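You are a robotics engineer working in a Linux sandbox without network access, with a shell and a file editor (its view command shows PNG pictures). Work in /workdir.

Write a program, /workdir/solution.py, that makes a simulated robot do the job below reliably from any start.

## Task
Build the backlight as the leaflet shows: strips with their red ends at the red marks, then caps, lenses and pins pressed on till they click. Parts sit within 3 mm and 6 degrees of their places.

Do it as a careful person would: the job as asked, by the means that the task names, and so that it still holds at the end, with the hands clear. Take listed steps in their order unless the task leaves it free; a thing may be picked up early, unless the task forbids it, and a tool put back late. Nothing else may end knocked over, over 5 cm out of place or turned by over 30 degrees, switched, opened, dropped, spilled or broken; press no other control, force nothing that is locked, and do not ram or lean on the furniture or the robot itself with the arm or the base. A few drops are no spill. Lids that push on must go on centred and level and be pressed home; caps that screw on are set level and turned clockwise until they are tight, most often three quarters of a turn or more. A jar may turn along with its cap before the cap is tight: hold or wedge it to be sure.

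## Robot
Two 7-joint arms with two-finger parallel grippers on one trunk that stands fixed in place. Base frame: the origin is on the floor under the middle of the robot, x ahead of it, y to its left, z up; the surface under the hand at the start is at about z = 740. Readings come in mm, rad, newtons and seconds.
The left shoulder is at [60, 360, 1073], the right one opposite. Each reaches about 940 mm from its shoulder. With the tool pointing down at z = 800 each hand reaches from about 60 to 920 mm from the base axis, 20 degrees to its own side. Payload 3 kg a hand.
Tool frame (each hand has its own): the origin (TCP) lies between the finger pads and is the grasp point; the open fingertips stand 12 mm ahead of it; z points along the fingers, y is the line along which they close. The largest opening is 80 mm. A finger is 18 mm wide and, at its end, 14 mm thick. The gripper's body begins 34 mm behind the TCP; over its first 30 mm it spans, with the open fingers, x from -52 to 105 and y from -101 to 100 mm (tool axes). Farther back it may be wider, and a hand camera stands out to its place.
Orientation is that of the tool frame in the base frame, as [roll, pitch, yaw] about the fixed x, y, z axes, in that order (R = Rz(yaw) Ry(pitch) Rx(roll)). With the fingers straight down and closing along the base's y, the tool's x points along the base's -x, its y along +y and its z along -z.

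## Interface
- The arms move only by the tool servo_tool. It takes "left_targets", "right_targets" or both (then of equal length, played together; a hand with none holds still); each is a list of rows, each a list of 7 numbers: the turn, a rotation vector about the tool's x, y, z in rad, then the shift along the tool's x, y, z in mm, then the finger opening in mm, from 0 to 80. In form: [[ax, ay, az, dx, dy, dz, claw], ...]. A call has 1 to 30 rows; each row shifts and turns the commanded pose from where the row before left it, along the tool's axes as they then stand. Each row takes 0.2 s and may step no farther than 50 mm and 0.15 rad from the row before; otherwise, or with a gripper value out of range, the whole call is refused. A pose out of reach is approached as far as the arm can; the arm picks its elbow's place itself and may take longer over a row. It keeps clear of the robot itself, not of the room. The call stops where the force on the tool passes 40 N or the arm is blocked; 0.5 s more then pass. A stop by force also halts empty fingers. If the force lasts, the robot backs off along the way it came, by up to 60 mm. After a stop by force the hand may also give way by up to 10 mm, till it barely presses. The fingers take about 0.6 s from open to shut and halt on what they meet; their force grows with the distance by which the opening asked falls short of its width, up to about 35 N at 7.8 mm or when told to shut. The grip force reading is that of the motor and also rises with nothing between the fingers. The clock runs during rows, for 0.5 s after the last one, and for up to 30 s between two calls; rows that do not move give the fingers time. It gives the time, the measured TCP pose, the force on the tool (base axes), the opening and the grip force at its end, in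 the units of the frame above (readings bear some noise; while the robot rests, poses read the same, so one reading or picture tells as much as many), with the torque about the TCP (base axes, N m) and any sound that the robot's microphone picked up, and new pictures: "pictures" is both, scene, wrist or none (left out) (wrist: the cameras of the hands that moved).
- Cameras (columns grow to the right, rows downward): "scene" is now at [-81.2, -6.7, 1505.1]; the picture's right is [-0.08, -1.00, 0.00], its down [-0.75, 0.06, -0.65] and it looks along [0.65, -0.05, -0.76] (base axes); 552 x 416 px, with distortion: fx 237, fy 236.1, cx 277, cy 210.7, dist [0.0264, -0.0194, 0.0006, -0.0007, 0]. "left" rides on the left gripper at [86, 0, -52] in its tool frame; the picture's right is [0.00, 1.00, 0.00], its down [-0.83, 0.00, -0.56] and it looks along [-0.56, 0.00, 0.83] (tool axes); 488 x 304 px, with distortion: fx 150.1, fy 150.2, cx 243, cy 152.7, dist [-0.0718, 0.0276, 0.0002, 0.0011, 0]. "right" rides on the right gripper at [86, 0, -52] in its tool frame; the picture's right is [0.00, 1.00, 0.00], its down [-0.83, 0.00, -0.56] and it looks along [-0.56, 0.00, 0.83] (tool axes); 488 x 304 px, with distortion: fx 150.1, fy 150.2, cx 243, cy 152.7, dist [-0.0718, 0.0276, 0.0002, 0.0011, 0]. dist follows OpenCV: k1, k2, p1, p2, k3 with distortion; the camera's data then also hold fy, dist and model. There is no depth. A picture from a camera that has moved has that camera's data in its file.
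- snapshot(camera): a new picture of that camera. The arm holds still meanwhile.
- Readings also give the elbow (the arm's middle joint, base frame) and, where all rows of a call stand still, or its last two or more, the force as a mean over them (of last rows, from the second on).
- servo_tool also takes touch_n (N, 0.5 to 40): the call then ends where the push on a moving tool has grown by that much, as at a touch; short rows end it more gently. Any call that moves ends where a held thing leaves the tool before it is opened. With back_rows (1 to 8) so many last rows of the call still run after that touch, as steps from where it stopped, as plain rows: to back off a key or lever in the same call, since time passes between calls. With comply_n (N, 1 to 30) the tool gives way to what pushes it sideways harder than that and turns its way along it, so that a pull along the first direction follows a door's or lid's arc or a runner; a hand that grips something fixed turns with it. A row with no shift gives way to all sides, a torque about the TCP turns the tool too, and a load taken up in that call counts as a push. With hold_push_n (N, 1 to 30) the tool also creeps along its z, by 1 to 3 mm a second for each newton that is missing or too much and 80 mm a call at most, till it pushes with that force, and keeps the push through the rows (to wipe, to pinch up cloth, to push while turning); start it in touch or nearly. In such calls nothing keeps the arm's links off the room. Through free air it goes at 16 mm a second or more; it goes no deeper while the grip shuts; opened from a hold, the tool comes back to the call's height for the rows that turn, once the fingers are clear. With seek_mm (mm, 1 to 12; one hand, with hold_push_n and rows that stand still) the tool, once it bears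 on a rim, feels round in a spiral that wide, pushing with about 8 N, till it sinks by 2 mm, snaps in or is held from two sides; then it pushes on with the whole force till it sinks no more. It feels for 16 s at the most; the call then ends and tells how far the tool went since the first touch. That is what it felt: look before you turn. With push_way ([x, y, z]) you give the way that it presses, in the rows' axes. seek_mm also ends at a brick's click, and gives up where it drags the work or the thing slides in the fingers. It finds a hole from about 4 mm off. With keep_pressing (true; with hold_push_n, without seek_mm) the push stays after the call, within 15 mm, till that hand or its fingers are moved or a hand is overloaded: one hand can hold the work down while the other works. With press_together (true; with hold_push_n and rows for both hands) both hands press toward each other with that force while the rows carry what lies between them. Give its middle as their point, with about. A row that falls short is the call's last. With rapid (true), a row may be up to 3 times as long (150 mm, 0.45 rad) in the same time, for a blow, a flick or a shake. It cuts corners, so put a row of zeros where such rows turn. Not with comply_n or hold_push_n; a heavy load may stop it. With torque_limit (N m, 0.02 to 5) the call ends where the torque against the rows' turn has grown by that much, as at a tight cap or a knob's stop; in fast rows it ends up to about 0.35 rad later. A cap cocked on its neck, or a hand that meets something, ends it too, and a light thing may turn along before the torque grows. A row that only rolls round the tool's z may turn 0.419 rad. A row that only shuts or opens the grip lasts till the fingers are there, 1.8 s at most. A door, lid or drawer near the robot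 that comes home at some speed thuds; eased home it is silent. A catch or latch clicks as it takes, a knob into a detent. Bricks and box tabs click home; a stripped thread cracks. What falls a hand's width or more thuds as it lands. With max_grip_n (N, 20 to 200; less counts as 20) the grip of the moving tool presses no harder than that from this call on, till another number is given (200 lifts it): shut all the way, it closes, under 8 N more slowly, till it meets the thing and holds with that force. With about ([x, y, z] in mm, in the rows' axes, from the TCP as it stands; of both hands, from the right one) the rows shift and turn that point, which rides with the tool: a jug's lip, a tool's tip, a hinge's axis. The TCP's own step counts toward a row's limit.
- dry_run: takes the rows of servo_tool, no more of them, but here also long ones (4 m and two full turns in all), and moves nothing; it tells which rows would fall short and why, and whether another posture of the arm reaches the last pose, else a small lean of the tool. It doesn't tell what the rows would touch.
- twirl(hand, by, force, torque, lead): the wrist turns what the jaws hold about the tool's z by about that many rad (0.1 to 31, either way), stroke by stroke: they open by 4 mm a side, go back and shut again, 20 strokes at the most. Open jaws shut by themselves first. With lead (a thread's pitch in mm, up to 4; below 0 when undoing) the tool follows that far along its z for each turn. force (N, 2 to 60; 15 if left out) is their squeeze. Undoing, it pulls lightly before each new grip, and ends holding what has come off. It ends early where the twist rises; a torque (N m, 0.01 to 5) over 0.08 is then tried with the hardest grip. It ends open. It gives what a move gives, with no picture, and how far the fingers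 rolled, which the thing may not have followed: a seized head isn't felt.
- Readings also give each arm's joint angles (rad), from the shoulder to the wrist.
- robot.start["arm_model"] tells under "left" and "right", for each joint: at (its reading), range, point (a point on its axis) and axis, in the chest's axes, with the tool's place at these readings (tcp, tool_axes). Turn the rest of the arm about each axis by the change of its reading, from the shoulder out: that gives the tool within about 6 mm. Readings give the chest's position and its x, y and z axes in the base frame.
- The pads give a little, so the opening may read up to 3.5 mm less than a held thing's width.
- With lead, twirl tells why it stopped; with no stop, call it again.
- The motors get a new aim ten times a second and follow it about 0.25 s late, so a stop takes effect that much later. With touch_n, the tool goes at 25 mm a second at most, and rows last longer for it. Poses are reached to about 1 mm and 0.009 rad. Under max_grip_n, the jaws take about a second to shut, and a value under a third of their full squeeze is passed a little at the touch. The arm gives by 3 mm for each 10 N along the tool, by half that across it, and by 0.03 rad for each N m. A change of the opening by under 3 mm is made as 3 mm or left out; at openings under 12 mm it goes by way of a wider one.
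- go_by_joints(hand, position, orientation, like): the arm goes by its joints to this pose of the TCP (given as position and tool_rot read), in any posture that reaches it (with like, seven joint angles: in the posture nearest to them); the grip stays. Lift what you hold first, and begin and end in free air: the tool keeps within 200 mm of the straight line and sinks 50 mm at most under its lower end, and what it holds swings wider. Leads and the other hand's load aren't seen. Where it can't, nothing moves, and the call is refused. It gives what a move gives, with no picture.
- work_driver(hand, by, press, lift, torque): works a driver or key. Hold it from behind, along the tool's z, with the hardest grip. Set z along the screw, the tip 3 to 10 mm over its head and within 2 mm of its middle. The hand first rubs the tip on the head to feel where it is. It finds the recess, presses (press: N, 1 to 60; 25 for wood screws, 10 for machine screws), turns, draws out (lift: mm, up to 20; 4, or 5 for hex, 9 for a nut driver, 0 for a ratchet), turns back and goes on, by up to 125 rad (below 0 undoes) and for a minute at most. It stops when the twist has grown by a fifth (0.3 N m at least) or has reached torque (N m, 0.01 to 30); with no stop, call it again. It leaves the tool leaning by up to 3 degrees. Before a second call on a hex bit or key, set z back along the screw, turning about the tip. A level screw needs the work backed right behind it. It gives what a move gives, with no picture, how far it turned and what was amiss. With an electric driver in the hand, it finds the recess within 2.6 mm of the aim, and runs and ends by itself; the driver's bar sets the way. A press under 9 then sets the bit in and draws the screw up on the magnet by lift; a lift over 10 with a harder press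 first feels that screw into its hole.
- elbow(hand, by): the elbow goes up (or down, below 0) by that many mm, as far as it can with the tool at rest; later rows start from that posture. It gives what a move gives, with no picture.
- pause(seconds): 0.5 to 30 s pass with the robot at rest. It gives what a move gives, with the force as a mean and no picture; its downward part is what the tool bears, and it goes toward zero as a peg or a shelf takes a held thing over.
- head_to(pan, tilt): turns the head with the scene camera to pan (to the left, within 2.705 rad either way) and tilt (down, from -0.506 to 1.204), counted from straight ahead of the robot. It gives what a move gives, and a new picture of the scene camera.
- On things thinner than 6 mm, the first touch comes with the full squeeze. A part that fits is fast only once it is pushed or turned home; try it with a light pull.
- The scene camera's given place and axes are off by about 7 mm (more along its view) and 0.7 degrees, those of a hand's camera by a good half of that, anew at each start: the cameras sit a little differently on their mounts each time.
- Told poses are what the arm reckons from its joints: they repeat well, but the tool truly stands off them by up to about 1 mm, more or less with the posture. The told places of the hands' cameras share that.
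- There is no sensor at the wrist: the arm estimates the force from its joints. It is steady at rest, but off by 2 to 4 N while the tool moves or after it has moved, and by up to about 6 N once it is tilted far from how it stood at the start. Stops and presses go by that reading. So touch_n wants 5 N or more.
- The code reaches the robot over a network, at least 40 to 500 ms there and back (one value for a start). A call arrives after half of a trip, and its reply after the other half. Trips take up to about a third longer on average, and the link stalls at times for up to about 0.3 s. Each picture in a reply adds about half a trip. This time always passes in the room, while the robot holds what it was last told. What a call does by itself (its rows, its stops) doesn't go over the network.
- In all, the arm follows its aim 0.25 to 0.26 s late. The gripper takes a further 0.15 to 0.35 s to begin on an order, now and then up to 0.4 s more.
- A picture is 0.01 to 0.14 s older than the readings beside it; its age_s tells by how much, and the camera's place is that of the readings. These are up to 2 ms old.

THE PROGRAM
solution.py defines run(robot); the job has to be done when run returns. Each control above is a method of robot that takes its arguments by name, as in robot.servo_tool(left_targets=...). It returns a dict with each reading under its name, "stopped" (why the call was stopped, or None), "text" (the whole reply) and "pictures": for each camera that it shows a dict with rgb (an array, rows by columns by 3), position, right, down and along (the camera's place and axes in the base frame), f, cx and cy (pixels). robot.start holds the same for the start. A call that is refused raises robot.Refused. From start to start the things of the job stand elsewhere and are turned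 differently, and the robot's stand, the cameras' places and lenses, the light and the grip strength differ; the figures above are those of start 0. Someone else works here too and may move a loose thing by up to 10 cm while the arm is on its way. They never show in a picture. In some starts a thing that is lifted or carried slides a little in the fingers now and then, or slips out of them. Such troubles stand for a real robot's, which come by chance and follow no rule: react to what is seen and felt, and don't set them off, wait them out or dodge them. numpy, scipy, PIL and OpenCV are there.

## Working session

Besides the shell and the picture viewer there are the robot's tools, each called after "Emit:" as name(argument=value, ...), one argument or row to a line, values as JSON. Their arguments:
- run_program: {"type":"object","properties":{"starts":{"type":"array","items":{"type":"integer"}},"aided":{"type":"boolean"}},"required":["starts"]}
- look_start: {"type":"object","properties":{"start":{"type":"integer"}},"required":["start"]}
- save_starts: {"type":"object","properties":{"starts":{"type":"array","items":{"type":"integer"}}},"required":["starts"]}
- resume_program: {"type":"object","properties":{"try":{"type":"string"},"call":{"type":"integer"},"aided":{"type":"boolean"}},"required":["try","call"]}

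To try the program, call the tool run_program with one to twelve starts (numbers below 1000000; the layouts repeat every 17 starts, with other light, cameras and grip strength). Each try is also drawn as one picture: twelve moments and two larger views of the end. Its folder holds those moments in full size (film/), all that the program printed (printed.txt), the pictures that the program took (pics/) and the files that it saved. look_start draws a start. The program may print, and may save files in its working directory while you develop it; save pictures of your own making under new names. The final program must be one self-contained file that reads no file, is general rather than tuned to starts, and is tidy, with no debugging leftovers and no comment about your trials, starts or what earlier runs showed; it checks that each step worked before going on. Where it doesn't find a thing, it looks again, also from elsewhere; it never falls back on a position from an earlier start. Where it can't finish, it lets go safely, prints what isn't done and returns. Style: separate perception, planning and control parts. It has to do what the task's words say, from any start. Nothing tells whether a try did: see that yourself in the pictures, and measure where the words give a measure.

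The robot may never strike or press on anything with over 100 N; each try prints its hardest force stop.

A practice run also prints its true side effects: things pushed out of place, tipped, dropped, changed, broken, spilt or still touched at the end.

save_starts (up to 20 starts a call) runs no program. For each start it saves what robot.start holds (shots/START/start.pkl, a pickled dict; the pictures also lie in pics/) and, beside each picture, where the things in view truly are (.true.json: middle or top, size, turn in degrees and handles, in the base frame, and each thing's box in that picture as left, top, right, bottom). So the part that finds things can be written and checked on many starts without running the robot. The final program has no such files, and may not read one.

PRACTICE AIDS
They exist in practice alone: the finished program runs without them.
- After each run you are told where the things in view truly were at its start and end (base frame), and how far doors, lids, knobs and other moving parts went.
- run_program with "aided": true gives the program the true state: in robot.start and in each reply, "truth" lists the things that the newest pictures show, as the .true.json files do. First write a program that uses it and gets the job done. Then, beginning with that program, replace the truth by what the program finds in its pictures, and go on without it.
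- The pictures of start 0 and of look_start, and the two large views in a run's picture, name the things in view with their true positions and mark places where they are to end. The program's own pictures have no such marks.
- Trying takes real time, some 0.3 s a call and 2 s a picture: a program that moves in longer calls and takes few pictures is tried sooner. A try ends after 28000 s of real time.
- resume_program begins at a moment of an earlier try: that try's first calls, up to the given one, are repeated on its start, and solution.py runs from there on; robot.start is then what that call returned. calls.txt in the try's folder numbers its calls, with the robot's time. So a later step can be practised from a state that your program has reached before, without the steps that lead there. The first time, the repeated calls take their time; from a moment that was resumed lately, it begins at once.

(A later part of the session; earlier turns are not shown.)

```bash
cd /workdir; cat src/b4_scene.py; cat dev/show.sh dev/lensxy.py dev/snaps.py dev/endview.py
```

```text
# =============================================================================
# Perception: what is known to be where
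# =============================================================================

class Relief:
    """The height of some things on the table, on a grid of 1 mm."""

    CORNER, SIZE = vec(100, -900), (1100, 1800)

    def __init__(self, table, pieces):
        """Each convex piece counts as high as its highest point."""
        self.table = table
        self.heights = np.full(self.SIZE[::-1], table, np.float32)
        self.widened = {}
        for points in sorted(pieces, key=lambda piece: piece[:, 2].max()):
            hull = cv2.convexHull(np.round(points[:, :2] - self.CORNER).astype(np.int32))
            cv2.fillConvexPoly(self.heights, hull, max(table, float(points[:, 2].max())))

    def under(self, points, room=0):
        """The greatest height within room of each point."""
        if room not in self.widened:
            disc = cv2.getStructuringElement(cv2.MORPH_ELLIPSE if room < 8 else cv2.MORPH_RECT, (2 * room + 1,) * 2)
            self.widened[room] = cv2.dilate(self.heights, disc)
        cells = np.clip(np.round(points[..., :2] - self.CORNER), 0, vec(*self.SIZE) - 1).astype(int)
        return self.widened[room][cells[..., 1], cells[..., 0]]

    def clears(self, points, room, headroom):
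        return bool((points[:, 2] - self.under(points, room)).min() >= headroom)


@dataclass(eq=False)
class Seat:
    """A place in the chassis for a strip (kind None) or a part: where its origin belongs."""
    kind: Kind
    point: np.ndarray
    filled: bool = False

    def __str__(self):
        return f"{self.kind.name if self.kind else 'strip'} at ({self.point[0]:.0f}, {self.point[1]:.0f})"


class Scene:
    """The things on the table as last seen, and which seats are filled."""

    def __init__(self):
        self.table = NOMINAL_TABLE
        self.furniture, self.strips, self.parts = {}, [], []
        self.bare_table = self.table_edge = self.half_turned = None
        self.seats = (
            [Seat(None, vec(0, y, LAID_STRIP_HEIGHT)) for y in RIB_ROWS]
            + [Seat(kind, vec(x, y, LAID_STRIP_HEIGHT + kind.half_height))
               for kind, xs in ((CAP, STRIP_HOLES), (LENS, DIODES)) for y in RIB_ROWS for x in xs]
            + [Seat(PIN, vec(x, y, SOCKET_HEIGHT + PIN.half_height)) for x, y in SOCKETS])

    @property
    def chassis(self):
        return self.furniture["chassis"]

    def open_seats(self, kind):
        return [seat for seat in self.seats if seat.kind is kind and not seat.filled]

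    def loose(self, kind):
        return self.strips if kind is None else [part for part in self.parts if part.kind is kind]

    def holes(self):
        """Where a pin can stand on its drum."""
        sockets = [self.chassis(seat.point) for seat in self.seats if seat.kind is PIN]
        return sockets + list(self.furniture["holder"](HOLDER_HOLES) if "holder" in self.furniture else [])

    def free_holes(self):
        return [hole for hole in self.holes() if not self.over_chassis(hole) and self.is_free(hole, PIN)]

    def is_free(self, point, kind, but=None):
        """Whether no loose part leaves too little room for one of that kind at a point."""
        return all(apart(point, part.centre) > part.kind.radius + kind.radius + 2.5
                   for part in self.parts if part is not but)

    def seat_under(self, part):
        """The open seat on which a part stands, or None."""
        return next((seat for seat in self.open_seats(part.kind)
                     if part.upright and apart(self.chassis(seat.point), part.centre) < 2.5), None)

    def forget(self, thing):
        self.strips = [strip for strip in self.strips if strip is not thing]
        self.parts = [part for part in self.parts if part is not thing]

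    def pieces(self, without=None, parts=True):
        things = [(frame, PIECES[name]) for name, frame in self.furniture.items()]
        things += [(self.chassis @ Frame(seat.point), seat.kind.pieces if seat.kind else STRIP_PIECES)
                   for seat in self.seats if seat.filled]
        things += [(strip, STRIP_PIECES) for strip in self.strips if strip is not without]
        things += [(part.frame, part.kind.pieces) for part in self.parts if parts and part is not without]
        return [frame(piece) for frame, pieces in things for piece in pieces]

    def ground(self):
        """What parts may rest on."""
        return Relief(self.table, self.pieces(parts=False))

    def survey(self, views):
        """Takes stock of everything from views that cover the table."""
        self.furniture.update(find_furniture(views, self.table))
        if "chassis" not in self.furniture:
            return
        if not any(seat.kind and seat.filled for seat in self.seats):
            self.sort_strips(find_strips(views, self.table))
        overview = Overview(views, self.table)
        green = cv2.medianBlur((overview.votes(is_table) > 0).astype(np.uint8), 7)
        inland = cv2.erode(green, np.ones((21, 21), np.uint8), borderValue=0) > 0
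        self.bare_table = overview.points[::10, ::10][inland[::10, ::10]]
        self.table_edge = cv2.convexHull(overview.points[inland][:, :2].astype(np.float32))
        unseen = [part for part in self.parts if not any(view.shows(part) for view in views)]
        self.parts = self.find_parts(views)
        self.parts += [part for part in unseen if all(apart(part.centre, other.centre) > 15 for other in self.parts)]

    def sort_strips(self, strips):
        """Tells the loose strips from those that still lie where they were laid."""
        laid = [seat for seat in self.seats if seat.kind is None and seat.filled]
        self.strips = [strip for strip in strips if all(self.strip_error(strip, seat) > 4.5 for seat in laid)]
        for seat in laid:
            seat.filled = any(self.strip_error(strip, seat) <= 4.5 for strip in strips)

    def strip_error(self, strip, seat):
        """How far a strip's holes are from the feet of a seat's studs."""
        holes = np.array([(x, 0, 0) for x in STRIP_HOLES])
        return abs(strip(holes) - self.chassis(seat.point + holes)).max()

    def buried(self, strip):
        """Whether some other loose strip lies over a strip's place."""
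        others = [other(piece) for other in self.strips if other is not strip for piece in STRIP_PIECES]
        face = strip(grid(np.arange(-STRIP_HALF[0], STRIP_HALF[0], 3), (-STRIP_HALF[1], 0, STRIP_HALF[1])))
        return bool((Relief(self.table, others).under(face) > face[..., 2] + 0.5).any())

    def over_chassis(self, points, margin=0.0):
        return (abs(self.chassis.inverse()(points)[..., :2]) < vec(*CHASSIS_HALF) + margin).all(-1)

    def inland(self, point):
        """How far a point lies from the table's edge."""
        return cv2.pointPolygonTest(self.table_edge, point[:2].tolist(), True) + 40

    def spots(self, view, ground):
        """Guesses at the blue and the pale parts in one view."""
        leaflet = [self.furniture["leaflet"](piece * (1, 1.1, 1)) for piece in PIECES["leaflet"]
                   if "leaflet" in self.furniture]
        pale = [self.chassis(slab(CHASSIS_HALF, WALL_HEIGHT))] + [
            strip(slab(vec(*STRIP_HALF) + 3, PLUG_HEIGHT)) for strip in self.strips]
        rays = view.rays
        heights = self.table + vec(0.5, 5, 10, 15, 19, 25, 60, 120, 190, 250)
        samples = np.array([view.at_height(rays, height) for height in heights if height < view.camera.origin[2]])
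        free = view.sees(samples[0], border=1)
        for kind, test, screens in ((CAP, is_blue, leaflet), (LENS, is_pale, leaflet + pale)):
            screened = (Relief(self.table, screens).under(samples, 2) > samples[..., 2]).any(0)
            for ray, pixels in view.blobs(test, rays, free & ~screened):
                path = view.at_height(ray, self.table + np.arange(40.0, 3, -1)[:, None])
                centre = path[np.argmax(path[:, 2] <= ground.under(path) + 5.5)]
                area = pixels * (np.linalg.norm(centre - view.camera.origin) / view.focal[0]) ** 2
                if pixels > 3 and 35 < area < 1500 and self.inland(centre) > 5:
                    yield Part(kind, centre)

    def strays(self, view):
        """Guesses at pale parts that have fallen into the chassis, as far as a view looks down into it."""
        eye = view.camera.origin
        if not self.open_seats(CAP) and self.over_chassis(eye, eye[2] - self.table):
            for spot in self.backdrop(view).spots():
                if self.over_chassis(spot, -6) and unit(eye - spot)[2] > 0.72:
                    yield Part(LENS, spot)

    def review(self, view, centre, radius):
        """Brings the loose parts round a point up to date."""
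        def covered(part):
            return apart(part.centre, centre) < radius and view.shows(part)

        found = self.find_parts([view], covered)
        self.parts = found + [part for part in self.parts if not covered(part)
                              and not any(self.shows_same(view, new, part) for new in found)]

    def find_parts(self, views, wanted=lambda guess: True):
        """The loose parts that the views show, each as told by the view that shows it best."""
        ground = self.ground()
        guesses = [(view, guess) for view in views for guess in (*self.spots(view, ground), *self.strays(view))
                   if wanted(guess)]
        guesses.sort(key=lambda pair: np.sum((pair[0].camera.origin - pair[1].centre) ** 2 * (3, 3, 1)))
        known = [Part(seat.kind, self.chassis(seat.point)) for seat in self.seats if seat.kind and seat.filled]
        parts = []
        for view, guess in guesses:
            if not any(self.shows_same(view, guess, other) for other in known + parts):
                part = self.settle(self.identify([view], guess, 7), ground)
                if part.quality > 0.52 and not any(self.shows_same(view, part, other) for other in known + parts):
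                    parts.append(part)
        return parts

    def identify(self, views, guess, scope):
        """What the views show within scope of a guess, as a sighting for each."""
        near = self.over_chassis(guess.centre, 20)
        patches = [Patch(view, guess, scope, self.backdrop(view) if near else None) for view in views]
        return best_sightings(patches, guess)

    def backdrop(self, view):
        if view.backdrop is None:
            details = CHASSIS_DETAILS + [piece + seat.point for seat in self.seats if seat.filled
                                         for piece in (seat.kind.pieces if seat.kind else [PLUG_PIECE])]
            details += [DIODE_PIECE + seat.point - LENS.half_height * UP
                        for seat in self.open_seats(LENS) if not self.shows_filled(view, seat)]
            details += [block((STRIP_HOLES[1], STRIP_HALF[0] + 1), (y - STRIP_HALF[1], y + STRIP_HALF[1]),
                              LAID_STRIP_HEIGHT, FLOOR_HEIGHT) for y in RIB_ROWS if not self.open_seats(CAP)]
            view.backdrop = Backdrop(view, self.chassis_in(view) or self.chassis, details)
        return view.backdrop

    @staticmethod
    def shows_same(view, part, other):
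        offset = np.cross(other.centre - part.centre, unit(part.centre - view.camera.origin))
        return (part.kind is CAP) == (other.kind is CAP) and np.linalg.norm(offset) < other.kind.radius + 6

    def settle(self, sightings, ground):
        """The part that the sightings show, at the height that suits what it rests on."""
        part = sightings[0].part
        centre = triangulate(sightings, part.centre[2], 5.0)
        supports = np.unique(ground.under(centre + np.vstack([ring(3, 0, 8), ring(0, 0, 1)])))
        on_its_peg = part.kind is PIN and part.upright and all(apart(hole, centre) > 7 for hole in self.holes())
        height = min(supports + (-PEG_TIP[2] if on_its_peg else part.clearance), key=lambda z: abs(z - centre[2]))
        crossing = min(a.ray @ b.ray for a in sightings for b in sightings) < np.cos(20 * DEG)
        doubt = 5.0 if crossing and abs(height - centre[2]) > 3 else 0.6
        quality = np.mean([sighting.part.quality for sighting in sightings])
        return self.as_remembered(replace(part, centre=triangulate(sightings, height, doubt), quality=quality))

    def as_remembered(self, part):
        """A part on its side looks much alike from both ends, so one that was just stood there keeps its facing."""
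        known = self.half_turned
        if (known and known.kind is part.kind and apart(known.centre, part.centre) < 20
                and known.frame.axis @ part.frame.axis < -0.8):
            return replace(part, yaw=part.yaw + np.pi, tilt=np.pi - part.tilt)
        return part

    def chassis_features(self, eye):
        """The outline of all that is fixed in the chassis by now."""
        laid = [seat.point for seat in self.seats if seat.kind is None and seat.filled]
        covers = [seat for seat in self.seats if seat.kind and seat.filled]
        bare_rows = [y for y in RIB_ROWS if all(point[1] != y for point in laid)]
        strip, rim = strip_outline(), rim_outline(eye)
        steep = unit(eye - rim.points)[:, 2] > 0.5
        outline = Outline.join([chassis_outline(eye, bare_rows), rim.where(steep)]
                               + [over_the_wall(replace(strip, points=strip.points + point), eye) for point in laid])
        for seat in covers:
            outline = outline.where(np.linalg.norm((outline.points - seat.point)[:, :2], axis=1) > 7)
        drums = [Outline.silhouette([seat.kind.drum + seat.point], eye, BLUE if seat.kind is CAP else ANY, spacing=2.5)
                 for seat in covers if seat.kind is not PIN]
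        return Outline.join([outline] + [over_the_wall(drum, eye) for drum in drums])

    def agreement(self, view, chassis):
        """How well a view bears out a place of the chassis, lengthwise or crosswise, whichever is less."""
        outline = self.chassis_features(chassis.inverse()(view.camera.origin))
        visible, found, _, offsets = view.find_edges(chassis(outline.points), outline, chassis.axes, 2)
        hits, lengthwise = found & (abs(offsets) < 0.9), abs(outline.tangents[:, 0]) > 0.8
        return min(hits[some].sum() / (visible[some].sum() + 4) for some in (lengthwise, ~lengthwise))

    def chassis_in(self, view, scope=6):
        """The chassis' frame as a view shows it, or None if it is not within about scope of where it was."""
        steps = np.arange(-scope, scope + 1, 6)
        shifts = sorted(grid(steps, steps).reshape(-1, 3), key=np.linalg.norm)
        best, found = 0.42, None
        for shift in shifts:
            frame, _ = fit_level([view], self.chassis_features, self.chassis @ Frame(shift), (2, 2, 0.7, 0.01),
                                 (6, 4, 2, 2))
            agreement = self.agreement(view, frame)
            if agreement > best:
                best, found = agreement, frame
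            if best > 0.55:
                break
        return found

    def track_chassis(self, view, scope=6):
        """Follows the chassis as it creeps; returns what chassis_in does."""
        frame = self.chassis_in(view, scope)
        if frame:
            self.furniture["chassis"] = Frame.level((*frame.origin[:2], self.table), frame.yaw)
        return frame

    def shows_filled(self, view, seat):
        """Whether a seat is seen to hold its part, or None if the view can't tell."""
        if seat.kind is None:
            strip = fit_strip([view], self.chassis @ Frame(seat.point), (2, 2, 3, 0.02, 0.03, 0.01))
            return strip is not None and self.strip_error(strip, seat) < 3
        top = self.chassis(seat.point + seat.kind.half_height * UP)
        if not view.sees(top + ring(12, 0, 6)).all():
            return None
        if seat.kind is CAP:
            return is_blue(view.colours(top + ring(2.5, 0, 8))).mean() > 0.7
        if seat.kind is PIN:
            return is_beige(view.colours(top + ring(4.5, 0, 12))).mean() > 0.5
        return find_diode(view, self.chassis(seat.point + DIODE_IN_LENS)) is None

    @staticmethod
    def locate(view, chassis, seat):
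        """Where a seat is, or None if it is covered; strips have some play, so a lens goes by its diode."""
        diode = chassis(seat.point + DIODE_IN_LENS)
        if seat.kind is not LENS or not view.sees(diode + ring(6, 0, 8)).all():
            return chassis(seat.point)
        seen = find_diode(view, diode)
        return None if seen is None else seen - DIODE_IN_LENS
#!/bin/bash
# show.sh run from to [all]
awk -F'[][|]' -v a=$2 -v b=$3 '$2>=a && $2<=b' /workdir/runs/$1/detail.txt | sed 's/stops so far: [0-9]*, the hardest at [0-9]* N//; s/array//g; s/  */ /g' | if [ -z "$4" ]; then grep -v '^\[[0-9|.]*\] >'; else cat; fi | cut -c1-${W:-170}
import re,glob,numpy as np,sys
rows=[]
for f in sorted(glob.glob('/workdir/runs/019*/detail.txt')+glob.glob('/workdir/runs/02*/detail.txt')):
    L=open(f).read().split('\n'); kind=None; seating=False; cur=None
    for l in L:
        if 'ADVANCE' in l: kind=l.split()[-1]; seating=False; cur=None
        if ' grip ' in l: seating='seating' in l
        if kind==sys.argv[1] and seating:
            m=re.search(r'lower (\w+) \((\S+?),(\S+?),\S+ y\S+ l(\S+)\) over (\S+) xy \[([^\]]*)\]',l)
            if m and cur is None:
                sh=np.array([60,360 if m[1]=='left' else -360]); o=np.array([float(m[2]),float(m[3])])-sh; r=np.linalg.norm(o); o/=r
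                R=np.array([o,[-o[1],o[0]]])
                cur=dict(run=f.split('/')[-2],call=l.split('|')[0][1:],over=float(m[5]),R=R,r=r,t=R@np.array(m[6].split(),float),e=None,done=False,touch='touch' in l); rows.append(cur)
            elif m: cur['done']=True
            if cur and 'PRESS' in l and not cur['done']:
                cur['e']=cur['R']@np.array(re.search(r'xy \[([^\]]*)\]',l)[1].split(),float)
            if cur and 'FROM ABOVE' in l: cur['above']=True
            if cur and 'did not click' in l: cur['fail']=True
rows=[r for r in rows if r['e'] is not None]; np.set_printoptions(precision=1,suppress=True)
for name,sel in (('ok',[r for r in rows if not r.get('above')]),('above',[r for r in rows if r.get('above') and not r.get('fail')])):
    T=np.array([r['t'] for r in sel]);E=np.array([r['e'] for r in sel])
    print(name,len(sel),'touch',T.mean(0).round(2),T.std(0).round(2),'end',E.mean(0).round(2),E.std(0).round(2),'|end| pct',np.percentile(np.linalg.norm(E,axis=1),(50,75,90,97,100)))
for r in rows:
    if r.get('fail') or np.linalg.norm(r['e'])>1.6: print(r['run'],r['call'],round(r['r']),r['over'],r['t'],r['e'],'FAIL' if r.get('fail') else 'above' if r.get('above') else '')
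import sys; sys.path.insert(0,'/workdir/dev')
from lib import *
import os,collections
for run in sorted(os.listdir('/workdir/runs')):
    if not run.startswith(tuple(sys.argv[1:])): continue
    L=rawlog(run); print(run[9:],dict(collections.Counter(str(q.get('heard')) for n,k,q in L if q.get('heard'))),end='; ')
"""endview.py run start:x,y,yaw ... : plan of the chassis, each spot from the latest picture that shows it past the gripper"""
import sys; sys.path.insert(0,'/workdir/dev')
from lib import *
import os
CAM=Frame(CAMERA,np.array([[0,1,0],[-.829,0,-.559],[-.559,0,.829]]).T)
def view(png):
    p=json.load(open(png[:-3]+'json')); p['rgb']=cv2.imread(png)[...,::-1]
    v=View(p,Optics(),Frame(),80); v.tool=v.told@CAM.inverse()
    v.gripper_boxes=[b for o in (0,25,50) for b in finger_boxes(o)]+[PALM_BOX]; return v
ims=[]
for a in sys.argv[2:]:
    s,c=a.split(':'); x,y,yaw=map(float,c.split(','))
    ch=Frame.level((x,y,740),yaw*DEG); k=1.2
    P=sorted([f for f in glob.glob(f'/workdir/runs/{sys.argv[1]}_start{s}/pics/*.png') if 'scene' not in f],key=lambda f:-int(os.path.basename(f).split('_')[0]))
    pts=ch(grid(np.arange(-176,176,1/k),-np.arange(-104,104,1/k),17)); im=np.zeros((*pts.shape[:2],3),np.uint8); todo=np.ones(pts.shape[:2],bool); used=[]
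    for f in P[:45]:
        v=view(f); ok=todo&v.sees(pts)&(unit(v.camera.origin-pts)[...,2]>.55)
        if ok.sum()<600 or v.camera.origin[2]<880: continue
        im[ok]=cv2.remap(v.rgb,*np.moveaxis(v.project(pts).astype(np.float32),-1,0),cv2.INTER_CUBIC).clip(0,255)[ok]; todo&=~ok; used.append(os.path.basename(f).split('_')[0])
    cv2.putText(im,f'{s}: '+' '.join(used),(4,12),0,.45,(255,255,0),1)
    ims.append(im)
sheet(ims,3)
```

```bash
cd /workdir; python3 dev/snaps.py 026; echo; python3 dev/lensxy.py lens; cat dev/xj.py
```

```text
110 {'snap': 17}; 131 {'snap': 17}; 134 {'snap': 17}; 139 {'snap': 17}; 52 {'snap': 17}; 63 {'snap': 17}; 65 {'snap': 17}; 71 {'snap': 17}; 77 {'snap': 17}; 80 {'snap': 17}; 84 {'snap': 17}; 86 {'snap': 17}; 
ok 283 touch [0.3 0.1] [0.3 0.3] end [0.3 0. ] [0.4 0.4] |end| pct [0.5 0.7 1.  1.3 1.6]
above 33 touch [ 0.3 -0. ] [0.3 0.3] end [ 0.6 -0.1] [0.4 0.4] |end| pct [0.8 0.9 1.1 1.5 1.9]
020_start57 336 543 2.1 [ 0.2 -0.9] [ 0.6 -1. ] FAIL
020_start63 311 542 1.4 [ 0.9 -0.6] [ 2.1 -0.4] FAIL
020_start68 221 637 1.9 [ 0.2 -0.3] [ 0.1 -0.6] FAIL
020_start68 306 595 1.9 [ 0.1 -0.1] [-0.2 -0.1] FAIL
020_start68 390 636 2.2 [0.3 0.1] [ 0.5 -0.3] FAIL
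020_start68 515 595 0.7 [ 0.6 -0.1] [ 0.3 -0.8] FAIL
020_start68 588 637 1.5 [-0.5  0.1] [-0.5 -0.4] FAIL
020_start68 759 595 2.1 [0.5 0.1] [ 0.7 -0.3] FAIL
022_start77 184 704 1.8 [0.7 0.8] [1.7 1.1] FAIL
022_start84 216 793 2.4 [-0.   0.3] [1.7 0.9] above
022_start86 237 656 2.0 [0.1 0.8] [1.4 1. ] FAIL
022_start86 299 563 1.7 [0.8 0.9] [1.5 1.4] FAIL
026_start131 303 584 0.9 [0.5 0.3] [0.7 0.9] FAIL
026_start63 331 543 1.6 [ 0.5 -0.1] [ 1.1 -0.1] FAIL
_DETAIL=[]; _STATES={}; CAP_CLOCK=2400
_LAY={0:(563,-34),1:(501,-53),2:(694,-14),3:(607,89),4:(641,-55),5:(614,-8),6:(570,-6),7:(532,-157),8:(620,20),9:(608,-80),10:(654,39),11:(636,-151),12:(583,1),13:(619,-9),14:(694,-2),15:(612,7),16:(713,-3)}
class _Stop(BaseException): pass
def _f(p): return f'({p.position[0]:.0f},{p.position[1]:.0f},{p.position[2]:.1f} y{p.yaw/DEG:.0f} l{p.lean/DEG:.0f})'
def _p(p): return 'gone' if p is None else f'{p.kind.name}{p.centre.round(1)} t{p.tilt/DEG:.0f} y{wrap(p.yaw)/DEG:.0f} q{p.quality:.2f}'
def _wrap(cls,name,after=None,before=None):
    f=getattr(cls,name)
    def g(self,*a,**k):
        if before: before(self,*a,**k)
        r=f(self,*a,**k)
        if after: after(self,r,*a,**k)
        return r
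    setattr(cls,name,g)
def _layout(rec):
    c=[t for t in rec.start.get('truth') or [] if 'chassis' in t['name']]
    return min(_LAY,key=lambda s:apart(_LAY[s],c[0]['centre'])) if c else None
class _P(_pickle.Pickler):
    def persistent_id(s,o): return 'robot' if isinstance(o,Recorder) else o.name if isinstance(o,Kind) else None
def _dump(job):
    import io
    b=io.BytesIO(); keep=[a.reading for a in job.arms.values()]
    for a in job.arms.values(): a.reading={k:v for k,v in a.reading.items() if k not in('pictures','truth')}
    _P(b).dump(job)
    for a,r in zip(job.arms.values(),keep): a.reading=r
    return b.getvalue()
def _load(data,rec):
    import io
    class U(_pickle.Unpickler):
        def persistent_load(s,i): return rec if i=='robot' else {'cap':CAP,'lens':LENS,'pin':PIN}[i]
    return U(io.BytesIO(data)).load()
def instrument(rec,job):
    import builtins
    def log(*a):
        _DETAIL.append(f'[{rec.n}|{rec.last.get("clock")}] '+' '.join(map(str,a)))
    rec.say=log
    globals()['TROUBLES']=(Setback,)
    def loud(*a): builtins.print(f'[{rec.n}|{rec.last.get("clock"):.0f}]',*[str(x).replace('Trying again: ','')[:110] if 'Traceback' not in str(x) else x for x in a]); log('!!',*a)
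    globals()['print']=loud
    def near(p):
        T=[t for t in rec.truth or [] if t['name'].split()[-1] in ('cap','lens','pin')]
        if not T or p is None: return ''
        t=min(T,key=lambda t:np.linalg.norm(t['centre']-p.centre)); return f"T {t['name'].split()[-1]} d{(t['centre']-p.centre).round(1)} t{t['tilt']} y{t['yaw']}"
    def surveyed(s,r,views):
        log('SURVEY',round(s.table,1),{n[:3]:(*f.origin[:2].round().astype(int).tolist(),round(f.yaw/DEG)) for n,f in s.furniture.items()},'strips',len(s.strips),{k.name:len(s.loose(k)) for k in (CAP,LENS,PIN)},*[_p(p) for p in s.parts if s.over_chassis(p.centre) or p.quality<0.7])
    def check(s,*a,**k):
        if rec.last.get('clock',0)>rec.cap: raise _Stop()
    rec.cap=rec.last.get('clock',0)+CAP_CLOCK
    _wrap(Job,'advance',before=lambda s,k: (_STATES.__setitem__(rec.n,_dump(s)),log('ADVANCE',k and k.name),check(s)))
    _wrap(Job,'take_stock',before=check)
    _wrap(Scene,'survey',surveyed)
    _wrap(Scene,'track_chassis',lambda s,r,*v: log('  chassis',r and (r.origin.round(1),round(r.yaw/DEG,2))))
    _wrap(Scene,'shows_filled',lambda s,r,v,seat: r or log('  filled?',seat,r))
    _wrap(Job,'inspect',lambda s,r,arm,part: log('INSPECT',arm.side,_p(r[0]),near(r[0] or part)))
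    _wrap(Job,'examine',lambda s,r,views,part: log('  examine',len(views),_p(r),'q',rec.q,near(r)))
    _wrap(Scene,'identify',lambda s,r,*a: setattr(rec,'q',[round(float(x.part.quality),2) for x in r]))
    sih=strip_in_hand
    def sih2(view,hold):
        r=sih(view,hold); log('  in hand',r and ((hold.inverse()@r).origin.round(1),(Rotation.from_matrix((hold.inverse()@r).axes).as_rotvec()/DEG).round(1))); return r
    globals()['strip_in_hand']=sih2
    def lowered(s,r,goal,beyond=0,**k):
        log('  lower',s.side,_f(goal),'over',round(r,1),'xy',(s.tool.origin-goal.position)[:2].round(1),'yaw',round((Pose.near(s.tool,goal.yaw).yaw-goal.yaw)/DEG,2),'F',s.force,'touch' if s.reading['stopped'] else '','CLICK'*s.clicked); s.goal=goal
    _wrap(Arm,'lower',lowered)
    _wrap(Arm,'land',lambda s,r,goal,slack: (slack<9 and log('  LANDED',round(r,1),(s.tool.origin-goal.position)[:2].round(1)),setattr(s,'goal',goal)))
    _wrap(Arm,'take',lambda s,r,part,tr: log('  grip',s.opening,(s.load.hold if part else s.load.hold.inverse()).origin.round(1),'seating' if tr.seating else f'put lean {tr.put_lean/DEG:.0f}'))
    st=lambda s: f'F{s.force} over {s.height_over(s.goal):.1f} xy {(s.tool.origin-s.goal.position)[:2].round(1)}'
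    mv=Arm.move
    def move(s,*a,**k):
        r=mv(s,*a,**k)
        if getattr(s,'trace',None) is not None: s.trace.append(f"{s.force[2]:.0f}/{np.hypot(*s.force[:2]):.0f}@{s.height_over(s.goal):.1f}"+'!'*s.clicked+'#'*bool(r))
        return r
    Arm.move=move
    def pressed(s,r,f,floor):
        if s.trace: log('  PRESS',f,*s.trace,'xy',(s.tool.origin-s.goal.position)[:2].round(1),'op',s.opening)
        s.trace=None
    _wrap(Arm,'press',pressed,lambda s,*a: setattr(s,'trace',[]))
    _wrap(Arm,'drag',lambda s,r,a,b: log('  DRAG',_f(a),_f(b)))
    _wrap(Job,'lift_out',lambda s,r,arm,ch: log('  LIFTED OUT',bool(ch)))
    _wrap(Job,'press_home',lambda s,r,p: r and log('PRESSED HOME'))
    _wrap(Job,'press_from_above',before=lambda s,*a: log('  FROM ABOVE'))
    _wrap(Job,'seat_part',lambda s,r,arm: log('SEATED',sum(x.filled for x in s.scene.seats)))
    _wrap(Job,'set_down',lambda s,r,arm: log('SET DOWN'))
    _wrap(Job,'lay_strip',lambda s,r,arm: log('LAID'))
def _resumed(rec):
    """the state saved at the moment that a resumed try begins with"""
    import glob
    if rec.start.get('clock',0)<1: return None
    run,call=open('/workdir/dev/resume.txt').read().split()
    job=_load(_pickle.load(open(glob.glob(f'/workdir/runs/{run}/states.pkl')[0],'rb'))[int(call)],rec); rec.n=int(call)
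    for a in job.arms.values(): a.reading=rec.start
    return job
def scenario(rec,job): job.build()
def experiment(rec):
    rec.verbose=False
    job=_resumed(rec) or Job(rec); instrument(rec,job)
    try:
        try: scenario(rec,job)
        finally: job.wind_up()
    except _Stop: print('clock cap')
    except Exception: _DETAIL.append(_tb.format_exc()); print('Traceback',_tb.format_exc()[-260:])
    open('detail.txt','w').write('\n'.join(_DETAIL)+'\n'); _pickle.dump(_STATES,open('states.pkl','wb'))
```

```bash
cd /workdir; W=190 dev/show.sh 026_start77 215 245; echo; W=190 dev/show.sh 026_start63 340 360; grep -c LANDED runs/026*/detail.txt
```

```text
[217|479.6] PRESS 27 3/4@1.8 6/4@1.8 10/3@1.8 13/4@1.8 17/6@1.6 20/5@1.3 22/5@1.3 26/4@1.0 28/6@0.2 xy [-1. -1.7] op 16.6
[220|484.0] FROM ABOVE
[222|487.7] lower left (604,-17,774.2 y60 l-0) over 1.6 xy [0.1 0.1] yaw -0.0 F [-2. 1.1 3.1] 
[233|498.1] PRESS 45 7/3@1.5 11/5@1.5 14/4@1.5 18/6@1.4 21/5@1.4 25/7@1.4 28/5@1.3 32/7@1.3 36/6@1.3 38/4@1.2 1/3@1.7# xy [ 1. -0.2] op 10.1
[235|500.7] !! Trying again: the lens did not click.

[341|666.6] FROM ABOVE
[343|670.1] lower left (527,80,774.4 y-210 l-0) over 1.7 xy [0.1 0.7] yaw -0.0 F [-1.1 -2.3 -1.6] touch 
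[352|677.5] PRESS 45 3/3@1.5 8/2@1.4 13/3@1.3 17/4@1.3 23/7@1.3 26/6@1.2 31/6@1.2 35/6@1.1 2/2@1.8# xy [0.4 0.9] op 0.0
[354|679.9] !! Trying again: the lens did not click.
runs/026_start110/detail.txt:10
runs/026_start131/detail.txt:9
runs/026_start134/detail.txt:9
runs/026_start139/detail.txt:11
runs/026_start52/detail.txt:9
runs/026_start63/detail.txt:12
runs/026_start65/detail.txt:9
runs/026_start71/detail.txt:9
runs/026_start77/detail.txt:9
runs/026_start80/detail.txt:9
runs/026_start84/detail.txt:9
runs/026_start86/detail.txt:9
```

```bash
cd /workdir; W=190 dev/show.sh 026_start77 195 218; echo; W=190 dev/show.sh 026_start63 325 341;echo; W=190 dev/show.sh 026_start139 295 323;echo; W=190 dev/show.sh 026_start110 258 286;echo; W=190 dev/show.sh 026_start131 295 325
```

```text
[197|448.2] PRESS 27 3/2@0.7 6/2@0.6 10/3@0.6 12/2@-0.5! xy [ 0.2 -0.1] op 16.7
[200|452.4] SEATED 11
[200|452.4] ADVANCE lens
[201|455.3] filled? lens at (-80, -60) None
[201|455.3] filled? lens at (0, -60) None
[201|455.3] filled? lens at (80, -60) None
[201|455.3] filled? lens at (-80, 0) None
[201|455.3] filled? lens at (80, 0) None
[201|455.3] filled? lens at (-80, 60) None
[201|455.3] filled? lens at (0, 60) None
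[201|455.3] INSPECT left lens[722.7 164.1 756.3] t0 y0 q0.99 T lens d[ 0.3 -1.1 -0.3] t0 y-121.0
[202|458.5] examine 2 lens[722.7 164.2 756.4] t0 y0 q0.98 q [0.99, 0.96] T lens d[ 0.3 -1.2 -0.4] t0 y-121.0
[203|461.2] lower left (723,164,765.9 y75 l0) over -0.4 xy [0.3 0.3] yaw 0.21 F [-2.5 -0.3 -0.8] CLICK
[204|462.8] grip 16.4 [0.4 0. 9.1] seating
[205|465.6] chassis (([606.8, -75.4, 741. ]), 1.7)
[206|468.3] lower left (604,-15,767.2 y60 l0) over 0.7 xy [0.8 0.2] yaw -0.09 F [-3.7 0.2 0.2] touch 
[208|471.3] lower left (604,-15,767.2 y60 l0) over 1.8 xy [-0.4 -1. ] yaw -0.09 F [-2.7 0.6 -0.7] touch 
[208|471.3] LANDED 1.8 [-0.9 -1.2]
[217|479.6] PRESS 27 3/4@1.8 6/4@1.8 10/3@1.8 13/4@1.8 17/6@1.6 20/5@1.3 22/5@1.3 26/4@1.0 28/6@0.2 xy [-1. -1.7] op 16.6

[325|638.5] SET DOWN
[325|638.5] ADVANCE lens
[326|642.0] INSPECT left lens[679.2 442.5 744.3] t0 y0 q0.98 T lens d[ 0.8 0.5 -0.3] t0 y-78.0
[327|645.1] examine 2 lens[679.3 442.5 744.3] t0 y0 q0.96 q [0.98, 0.94] T lens d[ 0.7 0.5 -0.3] t0 y-78.0
[328|647.6] lower left (679,443,753.8 y-75 l0) over 0.3 xy [0.3 0.1] yaw 0.02 F [ 0.7 -2. -2.3] CLICK
[329|649.0] grip 16.8 [0. 0. 9.8] seating
[330|654.1] chassis (([581.8, -1.8, 741.2]), -18.76)
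[331|656.5] lower left (526,81,768.0 y-210 l0) over 1.6 xy [ 0.4 -0.3] yaw 0.09 F [-0.8 -1.5 -1.3] touch 
[331|656.5] LANDED 1.6 [ 0.4 -0.3]
[338|662.1] PRESS 27 3/2@1.5 8/1@1.5 11/3@1.0 14/0@0.6 18/2@0.6 23/4@0.5 28/6@-0.1 xy [ 0.9 -0.6] op 16.8
[341|666.6] FROM ABOVE

[297|680.3] lower left (554,5,766.4 y-105 l0) over 2.2 xy [0.1 0.2] yaw 0.23 F [ 0.7 -0.3 -0.7] touch 
[297|680.3] LANDED 2.2 [0.1 0.2]
[301|684.2] PRESS 13 4/1@2.2 8/3@2.2 11/1@2.2 14/2@1.7 xy [0.4 0.1] op 16.7
[305|688.0] PRESS 27 17/4@1.7 21/3@1.6 25/4@1.4 29/6@1.4 xy [ 0.6 -0.1] op 16.7
[308|692.8] FROM ABOVE
[311|698.1] lower left (554,5,772.8 y-105 l0) over 3.4 xy [0.2 0.7] yaw -0.0 F [0.8 0.4 0.1] touch 
[321|708.0] PRESS 45 4/1@3.3 8/3@3.2 12/3@3.1 16/5@2.9 20/6@2.8 24/5@2.8 28/6@2.8 32/6@2.7 36/6@2.7 1/2@3.7# xy [2.2 1.2] op 6.1
[323|710.7] !! Trying again: the lens did not click.

[259|609.6] lower left (627,-41,768.7 y0 l0) over 1.0 xy [-0. -0.3] yaw 0.09 F [-2.4 1.5 3.1] 
[259|609.6] LANDED 1.0 [-1. -0.1]
[267|617.5] PRESS 27 6/2@1.0 10/4@1.0 14/6@1.0 16/4@1.0 20/6@0.8 21/5@0.0 25/5@-0.4 28/5@-0.4 xy [-1.5 -0.2] op 16.4
[270|622.1] FROM ABOVE
[272|625.8] lower left (626,-42,775.2 y0 l0) over 1.0 xy [ 0.8 -0.1] yaw 0.0 F [0.8 2.3 2.4] 
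[284|637.7] PRESS 45 5/3@0.7 9/3@0.6 10/3@0.6 14/4@0.5 18/5@0.5 21/5@0.4 25/7@0.4 28/5@0.4 32/7@0.3 35/7@0.3 38/7@0.3 7/3@0.6# xy [ 3.2 -0.1] op 0.0
[286|640.4] !! Trying again: the lens did not click.

[296|636.1] SEATED 15
[296|636.1] ADVANCE lens
[297|642.9] INSPECT left lens[895.9 277.4 744.1] t0 y0 q0.98 T lens d[ 0.1 0.6 -0.1] t0 y-115.0
[299|652.8] examine 2 lens[895.8 277.3 744. ] t0 y0 q0.95 q [0.98, 0.92] T lens d[0.2 0.7 0. ] t0 y-115.0
[300|655.6] lower left (895,278,755.8 y-30 l20) over 0.3 xy [-0.8 -0.4] yaw 0.01 F [ 2.3 -1.2 1.4] CLICK
[301|657.2] grip 16.0 [ 2.6 0. 12. ] seating
[302|662.2] chassis (([586.2, -5. , 740.8]), -18.77)
[303|664.9] lower left (491,-34,770.1 y-150 l20) over 0.9 xy [ 0.6 -0.1] yaw 0.05 F [-1.3 -2.5 1.6] touch 
[303|664.9] LANDED 0.9 [ 0.6 -0.1]
[309|670.6] PRESS 27 8/3@1.1 11/2@1.1 14/3@0.2 19/4@0.3 23/4@0.3 28/6@0.2 xy [1.1 0.2] op 16.0
[312|675.1] FROM ABOVE
[314|679.2] lower left (491,-35,774.0 y-150 l0) over 2.2 xy [-0.7 -0.4] yaw 0.26 F [ 0.7 -1.5 -1. ] touch 
[323|688.1] PRESS 45 4/0@1.8 9/2@1.8 14/3@1.7 19/5@1.4 22/3@1.3 27/5@1.3 31/5@1.3 35/5@1.2 5/0@1.8# xy [-0. -0.9] op 0.4
[325|690.8] !! Trying again: the lens did not click.
```

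```bash
cd /workdir; ls runs/026_start110 runs/026_start110/film; cat runs/026_start110/printed.txt | head -40; cat dev/lib.py; grep -n "lower\|LAID\|in hand\|chassis" runs/026_start110/detail.txt | head -60 | cut -c1-180
```

```text
runs/026_start110:
calls.txt
detail.txt
film
film.png
log.pkl
pics
printed.txt
solution.py
states.pkl

runs/026_start110/film:
00_0s.png
01_48s.png
02_85s.png
03_166s.png
04_237s.png
05_333s.png
06_414s.png
07_576s.png
08_787s.png
09_977s.png
10_1146s.png
11_1297s.png
[109|284] a cap is not where it was.
[286|640] the lens did not click.
[370|827] the fingers did not find what was seen.
[557|1297] The backlight is built.
[557|1297] wall 3802 calls 557
import glob,pickle,json,sys,time
_src=''.join(open(f).read() for f in sorted(glob.glob('/workdir/src/*.py')))
open('/tmp/_all.py','w').write(_src)
sys.path.insert(0,'/tmp')
from _all import *
import _all; sys.modules['solmod']=_all
np.set_printoptions(precision=2, suppress=True, linewidth=170)
def mkview(r,h,optics): return View(r['pictures'][h],optics,Frame(r[h+'_position'],Rotation.from_euler('xyz',r[h+'_tool_rot']).as_matrix()),r[h+'_opening'])
def truth(s):
    things={}
    for c in ('scene','left','right'):
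        for t in json.load(open(f'/workdir/shots/{s}/pics/000_{c}.true.json'))['things']: things[(t['name'],tuple(t['centre']))]=t
    return list(things.values())
def draw(view,items,k=3,crop=None):
    im=cv2.resize(view.rgb.clip(0,255).astype(np.uint8),None,fx=k,fy=k,interpolation=cv2.INTER_CUBIC)
    for j,(frame,of) in enumerate(items):
        o=of(frame.inverse()(view.camera.origin)); P=frame(o.points)
        if not len(P): continue
        vis,found,n,off=view.find_edges(P,o,frame.axes,2); px=view.project(P)
        for p,a,b,d in zip(px,vis,found,off):
            if a: cv2.circle(im,tuple(((p+.5)*k*16).astype(int).tolist()),16,(0,255,0) if b and abs(d)<.7 else (255,0,255),-1,cv2.LINE_AA,4)
    if crop is not None:
        c=view.project(crop[0]); r=crop[1]
        im=cv2.getRectSubPix(im,(int(2*r*k),int(2*r*k)),tuple(((c+.5)*k).tolist()))
    return im
def sheet(ims,cols,path='/workdir/v/a.png'):
    H=max(i.shape[0] for i in ims);W=max(i.shape[1] for i in ims)
    ims=[cv2.copyMakeBorder(i,0,H-i.shape[0],0,W-i.shape[1],0) for i in ims]
    while len(ims)%cols: ims.append(ims[0]*0)
    cv2.imwrite(path,np.vstack([np.hstack(ims[i:i+cols]) for i in range(0,len(ims),cols)])[...,::-1])
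def loadlog(run):
    L=pickle.load(open(glob.glob(f'/workdir/runs/{run}*/log.pkl')[0],'rb'))
    for n,k,q in L:
        for p in q['pictures'].values():
            if isinstance(p['rgb'],bytes): p['rgb']=cv2.imdecode(np.frombuffer(p['rgb'],np.uint8),1)
    return L

def views(L,optics):
    out={}; last=None
    for i,(n,k,q) in enumerate(L):
        if 'clock' in q: last=q
        for h in ('left','right'):
            if h in q['pictures']: out[i,h]=mkview({**last,'pictures':q['pictures']},h,optics[h])
    return out
from scipy.optimize import least_squares
def dims(V,model,par,sig={},reaches=(3,2,1.5,1.5)):
    """model(p,view)->[(frame,outline)] with a point count that is stable under small changes"""
    names=list(par); x=np.array([par[n] for n in names],float); x0=x.copy(); S=np.array([sig.get(n,3.) for n in names])
    for reach in reaches:
        J=[];M=[];G=[]
        for v in V:
            items=model(dict(zip(names,x)),v); alts=[model(dict(zip(names,x+1e-4*e)),v) for e in np.eye(len(x))]
            for j,(f,o) in enumerate(items):
                if not len(o.points) or any(len(a[j][1].points)!=len(o.points) for a in alts): continue
                P=f(o.points); vis,found,n,off=v.find_edges(P,o,f.axes,reach); b=v.project(P)
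                J.append(np.array([((v.project(a[j][0](a[j][1].points))-b)*n).sum(1)*1e4 for a in alts]).T[found]); M.append(off[found])
        J=np.vstack(J);M=np.concatenate(M); d=np.zeros(len(x))
        for sc in (1.5,.8,.4,.4):
            w=1/(1+((M-J@d)/sc)**2)/.25; H=(J.T*w)@J+np.diag(1/S**2); d=np.linalg.solve(H,(J.T*w)@M-(x-x0)/S**2)
        x=x+d
    sd=np.sqrt(np.diag(np.linalg.inv(H)))
    print(' '.join(f'{n}={a:.2f}±{b:.2f}' for n,a,b in zip(names,x,sd)),'n',len(M),'med',np.median(abs(M-J@d)).round(2))
    return dict(zip(names,x))

def recal(run):
    """optics, scene after the calibration of a run of the whole job"""
    import os
    c=f'/tmp/cal_{run}.pkl'
    L=loadlog(run)
    if os.path.exists(c): return (L,*pickle.load(open(c,'rb')))
    import re
    D=open(f'/workdir/runs/{run}/detail.txt').read()
    m=re.findall(r'\[(\d+)\|[\d.]+\] SURVEY table ([\d.]+)',D); n,table=int(m[1][0]),float(m[1][1])
    O={h:Optics() for h in ('left','right')}; V=views(L[:n+1],O); V={k:v for k,v in V.items() if k[0]>0}
    by={h:[v for (i,s),v in V.items() if s==h] for h in O}
    for h in O: balance_colours(by[h][:4],740)
    sc=Scene(); sc.furniture=find_furniture(by['left'][:4]+by['right'][:4],740); sc.table=table
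    for h in O: calibrate(by[h],Frame.level((*sc.chassis.origin[:2],table),sc.chassis.yaw))
    sc.survey(by['left']+by['right'])
    pickle.dump((O,sc),open(c,'wb')); return L,O,sc

def state(run,n):
    """the job as it stood at the last ADVANCE up to call n"""
    import io
    S=pickle.load(open(f'/workdir/runs/{run}/states.pkl','rb')); k=max(x for x in S if x<=n)
    class U(pickle.Unpickler):
        def persistent_load(s,i): return None if i=='robot' else {'cap':CAP,'lens':LENS,'pin':PIN}[i]
    return U(io.BytesIO(S[k])).load()
def rawlog(run): return pickle.load(open(f'/workdir/runs/{run}/log.pkl','rb'))
def viewat(L,i,job):
    q=dict(L[i][2]); last=next(x[2] for x in L[i::-1] if 'clock' in x[2])
    h=next(h for h in ('left','right') if h in q['pictures']); p=dict(q['pictures'][h]); p['rgb']=cv2.imdecode(np.frombuffer(p['rgb'],np.uint8),1) if isinstance(p['rgb'],bytes) else p['rgb']
    return mkview({**last,'pictures':{h:p}},h,job.arms[h].optics)
def crop(view,point,r,k,marks=()):
    im=cv2.resize((view.rgb*view.optics.gain).clip(0,255).astype(np.uint8),None,fx=k,fy=k,interpolation=cv2.INTER_CUBIC)
    for P in marks:
        for p in view.project(np.reshape(P,(-1,3))): cv2.circle(im,tuple(((p+.5)*k*16).astype(int).tolist()),14,(255,0,255),-1,cv2.LINE_AA,4)
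    return cv2.getRectSubPix(im,(int(2*r*k),int(2*r*k)),tuple(((view.project(point)+.5)*k).tolist()))

def path(L,i,side):
    q=L[i-1][2]; f=Frame(q[side+'_position'],Rotation.from_euler('xyz',q[side+'_tool_rot']).as_matrix())
    for r in L[i][1][side+'_targets']:
        f=f@Frame(r[3:6],Rotation.from_rotvec(r[:3]).as_matrix()); p=Pose.near(f,0); print(p.position,round(p.yaw/DEG),round(p.lean/DEG),r[6])
4:[12|51.3]   lower right (360,120,752.0 y58 l0) over 0.6 xy [-0.3 -0.1] yaw -0.08 F [ 0.4 -0.2  1.9] touch 
7:[26|122.4]   lower left (575,-161,768.6 y-176 l0) over 0.6 xy [ 0.5 -0.3] yaw 0.32 F [0.1 2.  1.1]  
10:[29|128.3]   chassis (array([619.1,  20.2, 741.1]), 8.1)
11:[29|128.3]   in hand (array([0.2, 0.8, 0.3]), array([ 0.1, -0.5, -0.1]))
12:[30|130.1]   chassis (array([619.1,  20.4, 741.2]), 7.95)
13:[30|130.1]   in hand (array([ 0.1, -0. , -0.2]), array([ 0.1, -0.5, -0. ]))
14:[31|133.6]   lower left (611,79,762.1 y-172 l1) over -0.0 xy [ 0.3 -0.1] yaw 0.09 F [-0.6  0.   2.7] touch 
15:[35|141.8]   chassis (array([619.5,  19.9, 740.4]), 8.11)
16:[35|141.8] LAID
18:[38|156.1]   lower right (579,-211,768.1 y184 l-0) over -0.3 xy [-0.2  0.5] yaw 0.11 F [-0.4 -0.3  0.7]  
20:[40|160.3]   chassis (array([620.6,  20. , 740.8]), 8.22)
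21:[40|160.3]   in hand (array([-0.1,  0.1,  0. ]), array([-0.3,  0.1, -0.2]))
22:[41|162.1]   chassis (array([621. ,  19.7, 740.9]), 8.39)
23:[41|162.1]   in hand (array([-0. , -0.5,  0.3]), array([-0.1, -0.2,  0.1]))
24:[43|166.1]   lower right (621,20,760.8 y189 l0) over 0.0 xy [0.2 0.3] yaw 0.02 F [-1.5 -0.4  3.3]  
25:[47|173.3]   chassis (array([620.8,  20. , 740.5]), 8.42)
26:[47|173.3] LAID
28:[49|179.5]   lower right (583,-261,768.2 y184 l0) over 0.4 xy [ 0.  -0.2] yaw -0.08 F [1.  0.5 1.7]  
30:[51|183.8]   chassis (array([621.2,  20. , 740.8]), 8.4)
31:[51|183.8]   in hand (array([ 0.1, -0.2,  0.4]), array([ 0. , -0.4, -0.5]))
32:[52|185.6]   chassis (array([621. ,  20.1, 740.7]), 8.48)
33:[52|185.6]   in hand (array([-0.2, -0. , -0.2]), array([ 0.2, -0.2,  0.2]))
34:[53|188.1]   lower right (630,-39,761.5 y189 l1) over -0.1 xy [-0.2 -0.4] yaw -0.1 F [ 0.9 -0.3  4.2]  
35:[57|195.7]   chassis (array([620.7,  20.1, 740.5]), 8.49)
36:[57|195.7] LAID
37:[58|197.6]   chassis (array([620.8,  20.1, 740.5]), 8.48)
41:[61|207.2]   lower right (718,-336,755.4 y120 l0) over -0.6 xy [ 0.1 -0.3] yaw 0.07 F [ 0.  -0.4  1.2]  
43:[63|212.7]   chassis (array([621.4,  19.9, 741.4]), 8.37)
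44:[65|216.2]   lower right (496,62,768.8 y180 l0) over 5.8 xy [-0.6 -0.2] yaw 0.29 F [ 0.1 -0.6  1.1] touch 
51:[79|239.1]   lower right (597,-359,767.9 y120 l10) over 0.1 xy [-0.4 -0.3] yaw -0.09 F [-0.6  0.3  1.7]  CLICK
53:[81|244.2]   chassis (array([622. ,  19.3, 741.2]), 8.48)
54:[83|247.7]   lower right (507,2,769.6 y180 l10) over 5.9 xy [-0.6  0.3] yaw -0.13 F [0.1 0.  1.3] touch 
58:[97|265.2]   lower right (505,2,777.1 y180 l0) over 0.9 xy [-0.2 -0.2] yaw -0.15 F [ 1.6 -0.3  0.3] touch 
68:[124|342.7]   lower right (554,-364,767.9 y150 l10) over 0.3 xy [ 0.1 -0.4] yaw -0.04 F [ 0.3 -1.   1.1]  CLICK
71:[127|349.2]   chassis (array([622.2,  19. , 741.2]), 8.49)
72:[129|353.2]   lower right (516,-57,769.8 y195 l10) over 0.7 xy [-0.   0.6] yaw -0.22 F [-0.1 -0.4  1.7] touch 
78:[140|374.0]   lower right (587,-405,767.8 y120 l10) over -0.0 xy [ 0.1 -0.4] yaw 0.09 F [-0.4  0.4  0.7]  CLICK
80:[142|380.5]   chassis (array([621.2,  18.7, 741.4]), 8.58)
81:[143|383.0]   lower right (761,-20,769.7 y0 l10) over 0.6 xy [0.7 0.4] yaw -0.05 F [ 0.6 -0.3  2.9] touch 
87:[156|405.9]   lower right (684,-422,755.9 y75 l10) over -1.1 xy [0.5 0.4] yaw 0.28 F [0.1 1.5 0.7]  CLICK
89:[158|411.4]   chassis (array([621.6,  18.6, 741.1]), 8.58)
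90:[160|415.4]   lower right (754,38,768.4 y30 l10) over 1.0 xy [0.4 0.2] yaw -0.18 F [-0.9  0.6  4.6]  
96:[173|441.0]   lower right (536,-486,755.6 y150 l10) over -0.2 xy [-0.  -0.5] yaw 0.06 F [-0.1  0.6  0.2]  CLICK
98:[175|447.3]   chassis (array([621.6,  18. , 741.4]), 8.44)
99:[177|451.1]   lower right (744,95,769.3 y45 l10) over 4.9 xy [0.1 0.3] yaw -0.16 F [-0.3 -0.2  0.1] touch 
103:[188|465.3]   chassis (array([621.9,  19.1, 740.9]), 8.42)
104:[189|469.4]   chassis (array([621.8,  18.6, 740.8]), 8.45)
117:[197|491.3]   lower left (721,223,766.3 y60 l0) over -0.5 xy [ 0.  -0.3] yaw -0.03 F [1.5 2.5 0. ]  
119:[199|495.3]   chassis (array([621.2,  19. , 741.3]), 8.3)
120:[200|497.8]   lower left (691,89,767.4 y60 l0) over 0.6 xy [ 0.6 -0.6] yaw 0.19 F [0.7 3.1 3.3]  
121:[202|501.0]   lower left (691,90,767.4 y60 l0) over 0.9 xy [ 0.1 -0.1] yaw 0.19 F [-0.2  1.3  3.8] touch 
136:[211|517.5]   lower left (673,262,766.3 y60 l0) over -0.1 xy [-0.3 -0.3] yaw -0.32 F [0.4 1.2 1.9]  CLICK
138:[213|522.0]   chassis (array([620.5,  19. , 741.5]), 8.33)
139:[214|524.7]   lower left (611,78,768.0 y60 l0) over 0.6 xy [ 0.8 -0. ] yaw 0.31 F [0.1 1.9 2.9] touch 
140:[216|527.9]   lower left (611,78,768.0 y60 l0) over 0.6 xy [0.3 0.2] yaw -0.09 F [0.1 1.1 1.2] touch 
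154:[228|547.8]   lower left (767,226,766.3 y75 l0) over 0.8 xy [-0.7  0.2] yaw 0.03 F [-0.1  1.3  2.9]  CLICK
157:[231|554.0]   chassis (array([619. ,  18.3, 741.5]), 8.5)
158:[232|556.7]   lower left (619,19,768.9 y45 l0) over 0.8 xy [ 0.2 -0.2] yaw -0.1 F [-0.6  1.6  1.5] touch 
171:[243|575.7]   lower left (719,265,766.3 y45 l0) over 0.2 xy [-0.4 -0. ] yaw -0.22 F [-0.8 -0.1  0.3]  CLICK
173:[245|580.4]   chassis (array([619. ,  18.7, 741.5]), 8.6)
```

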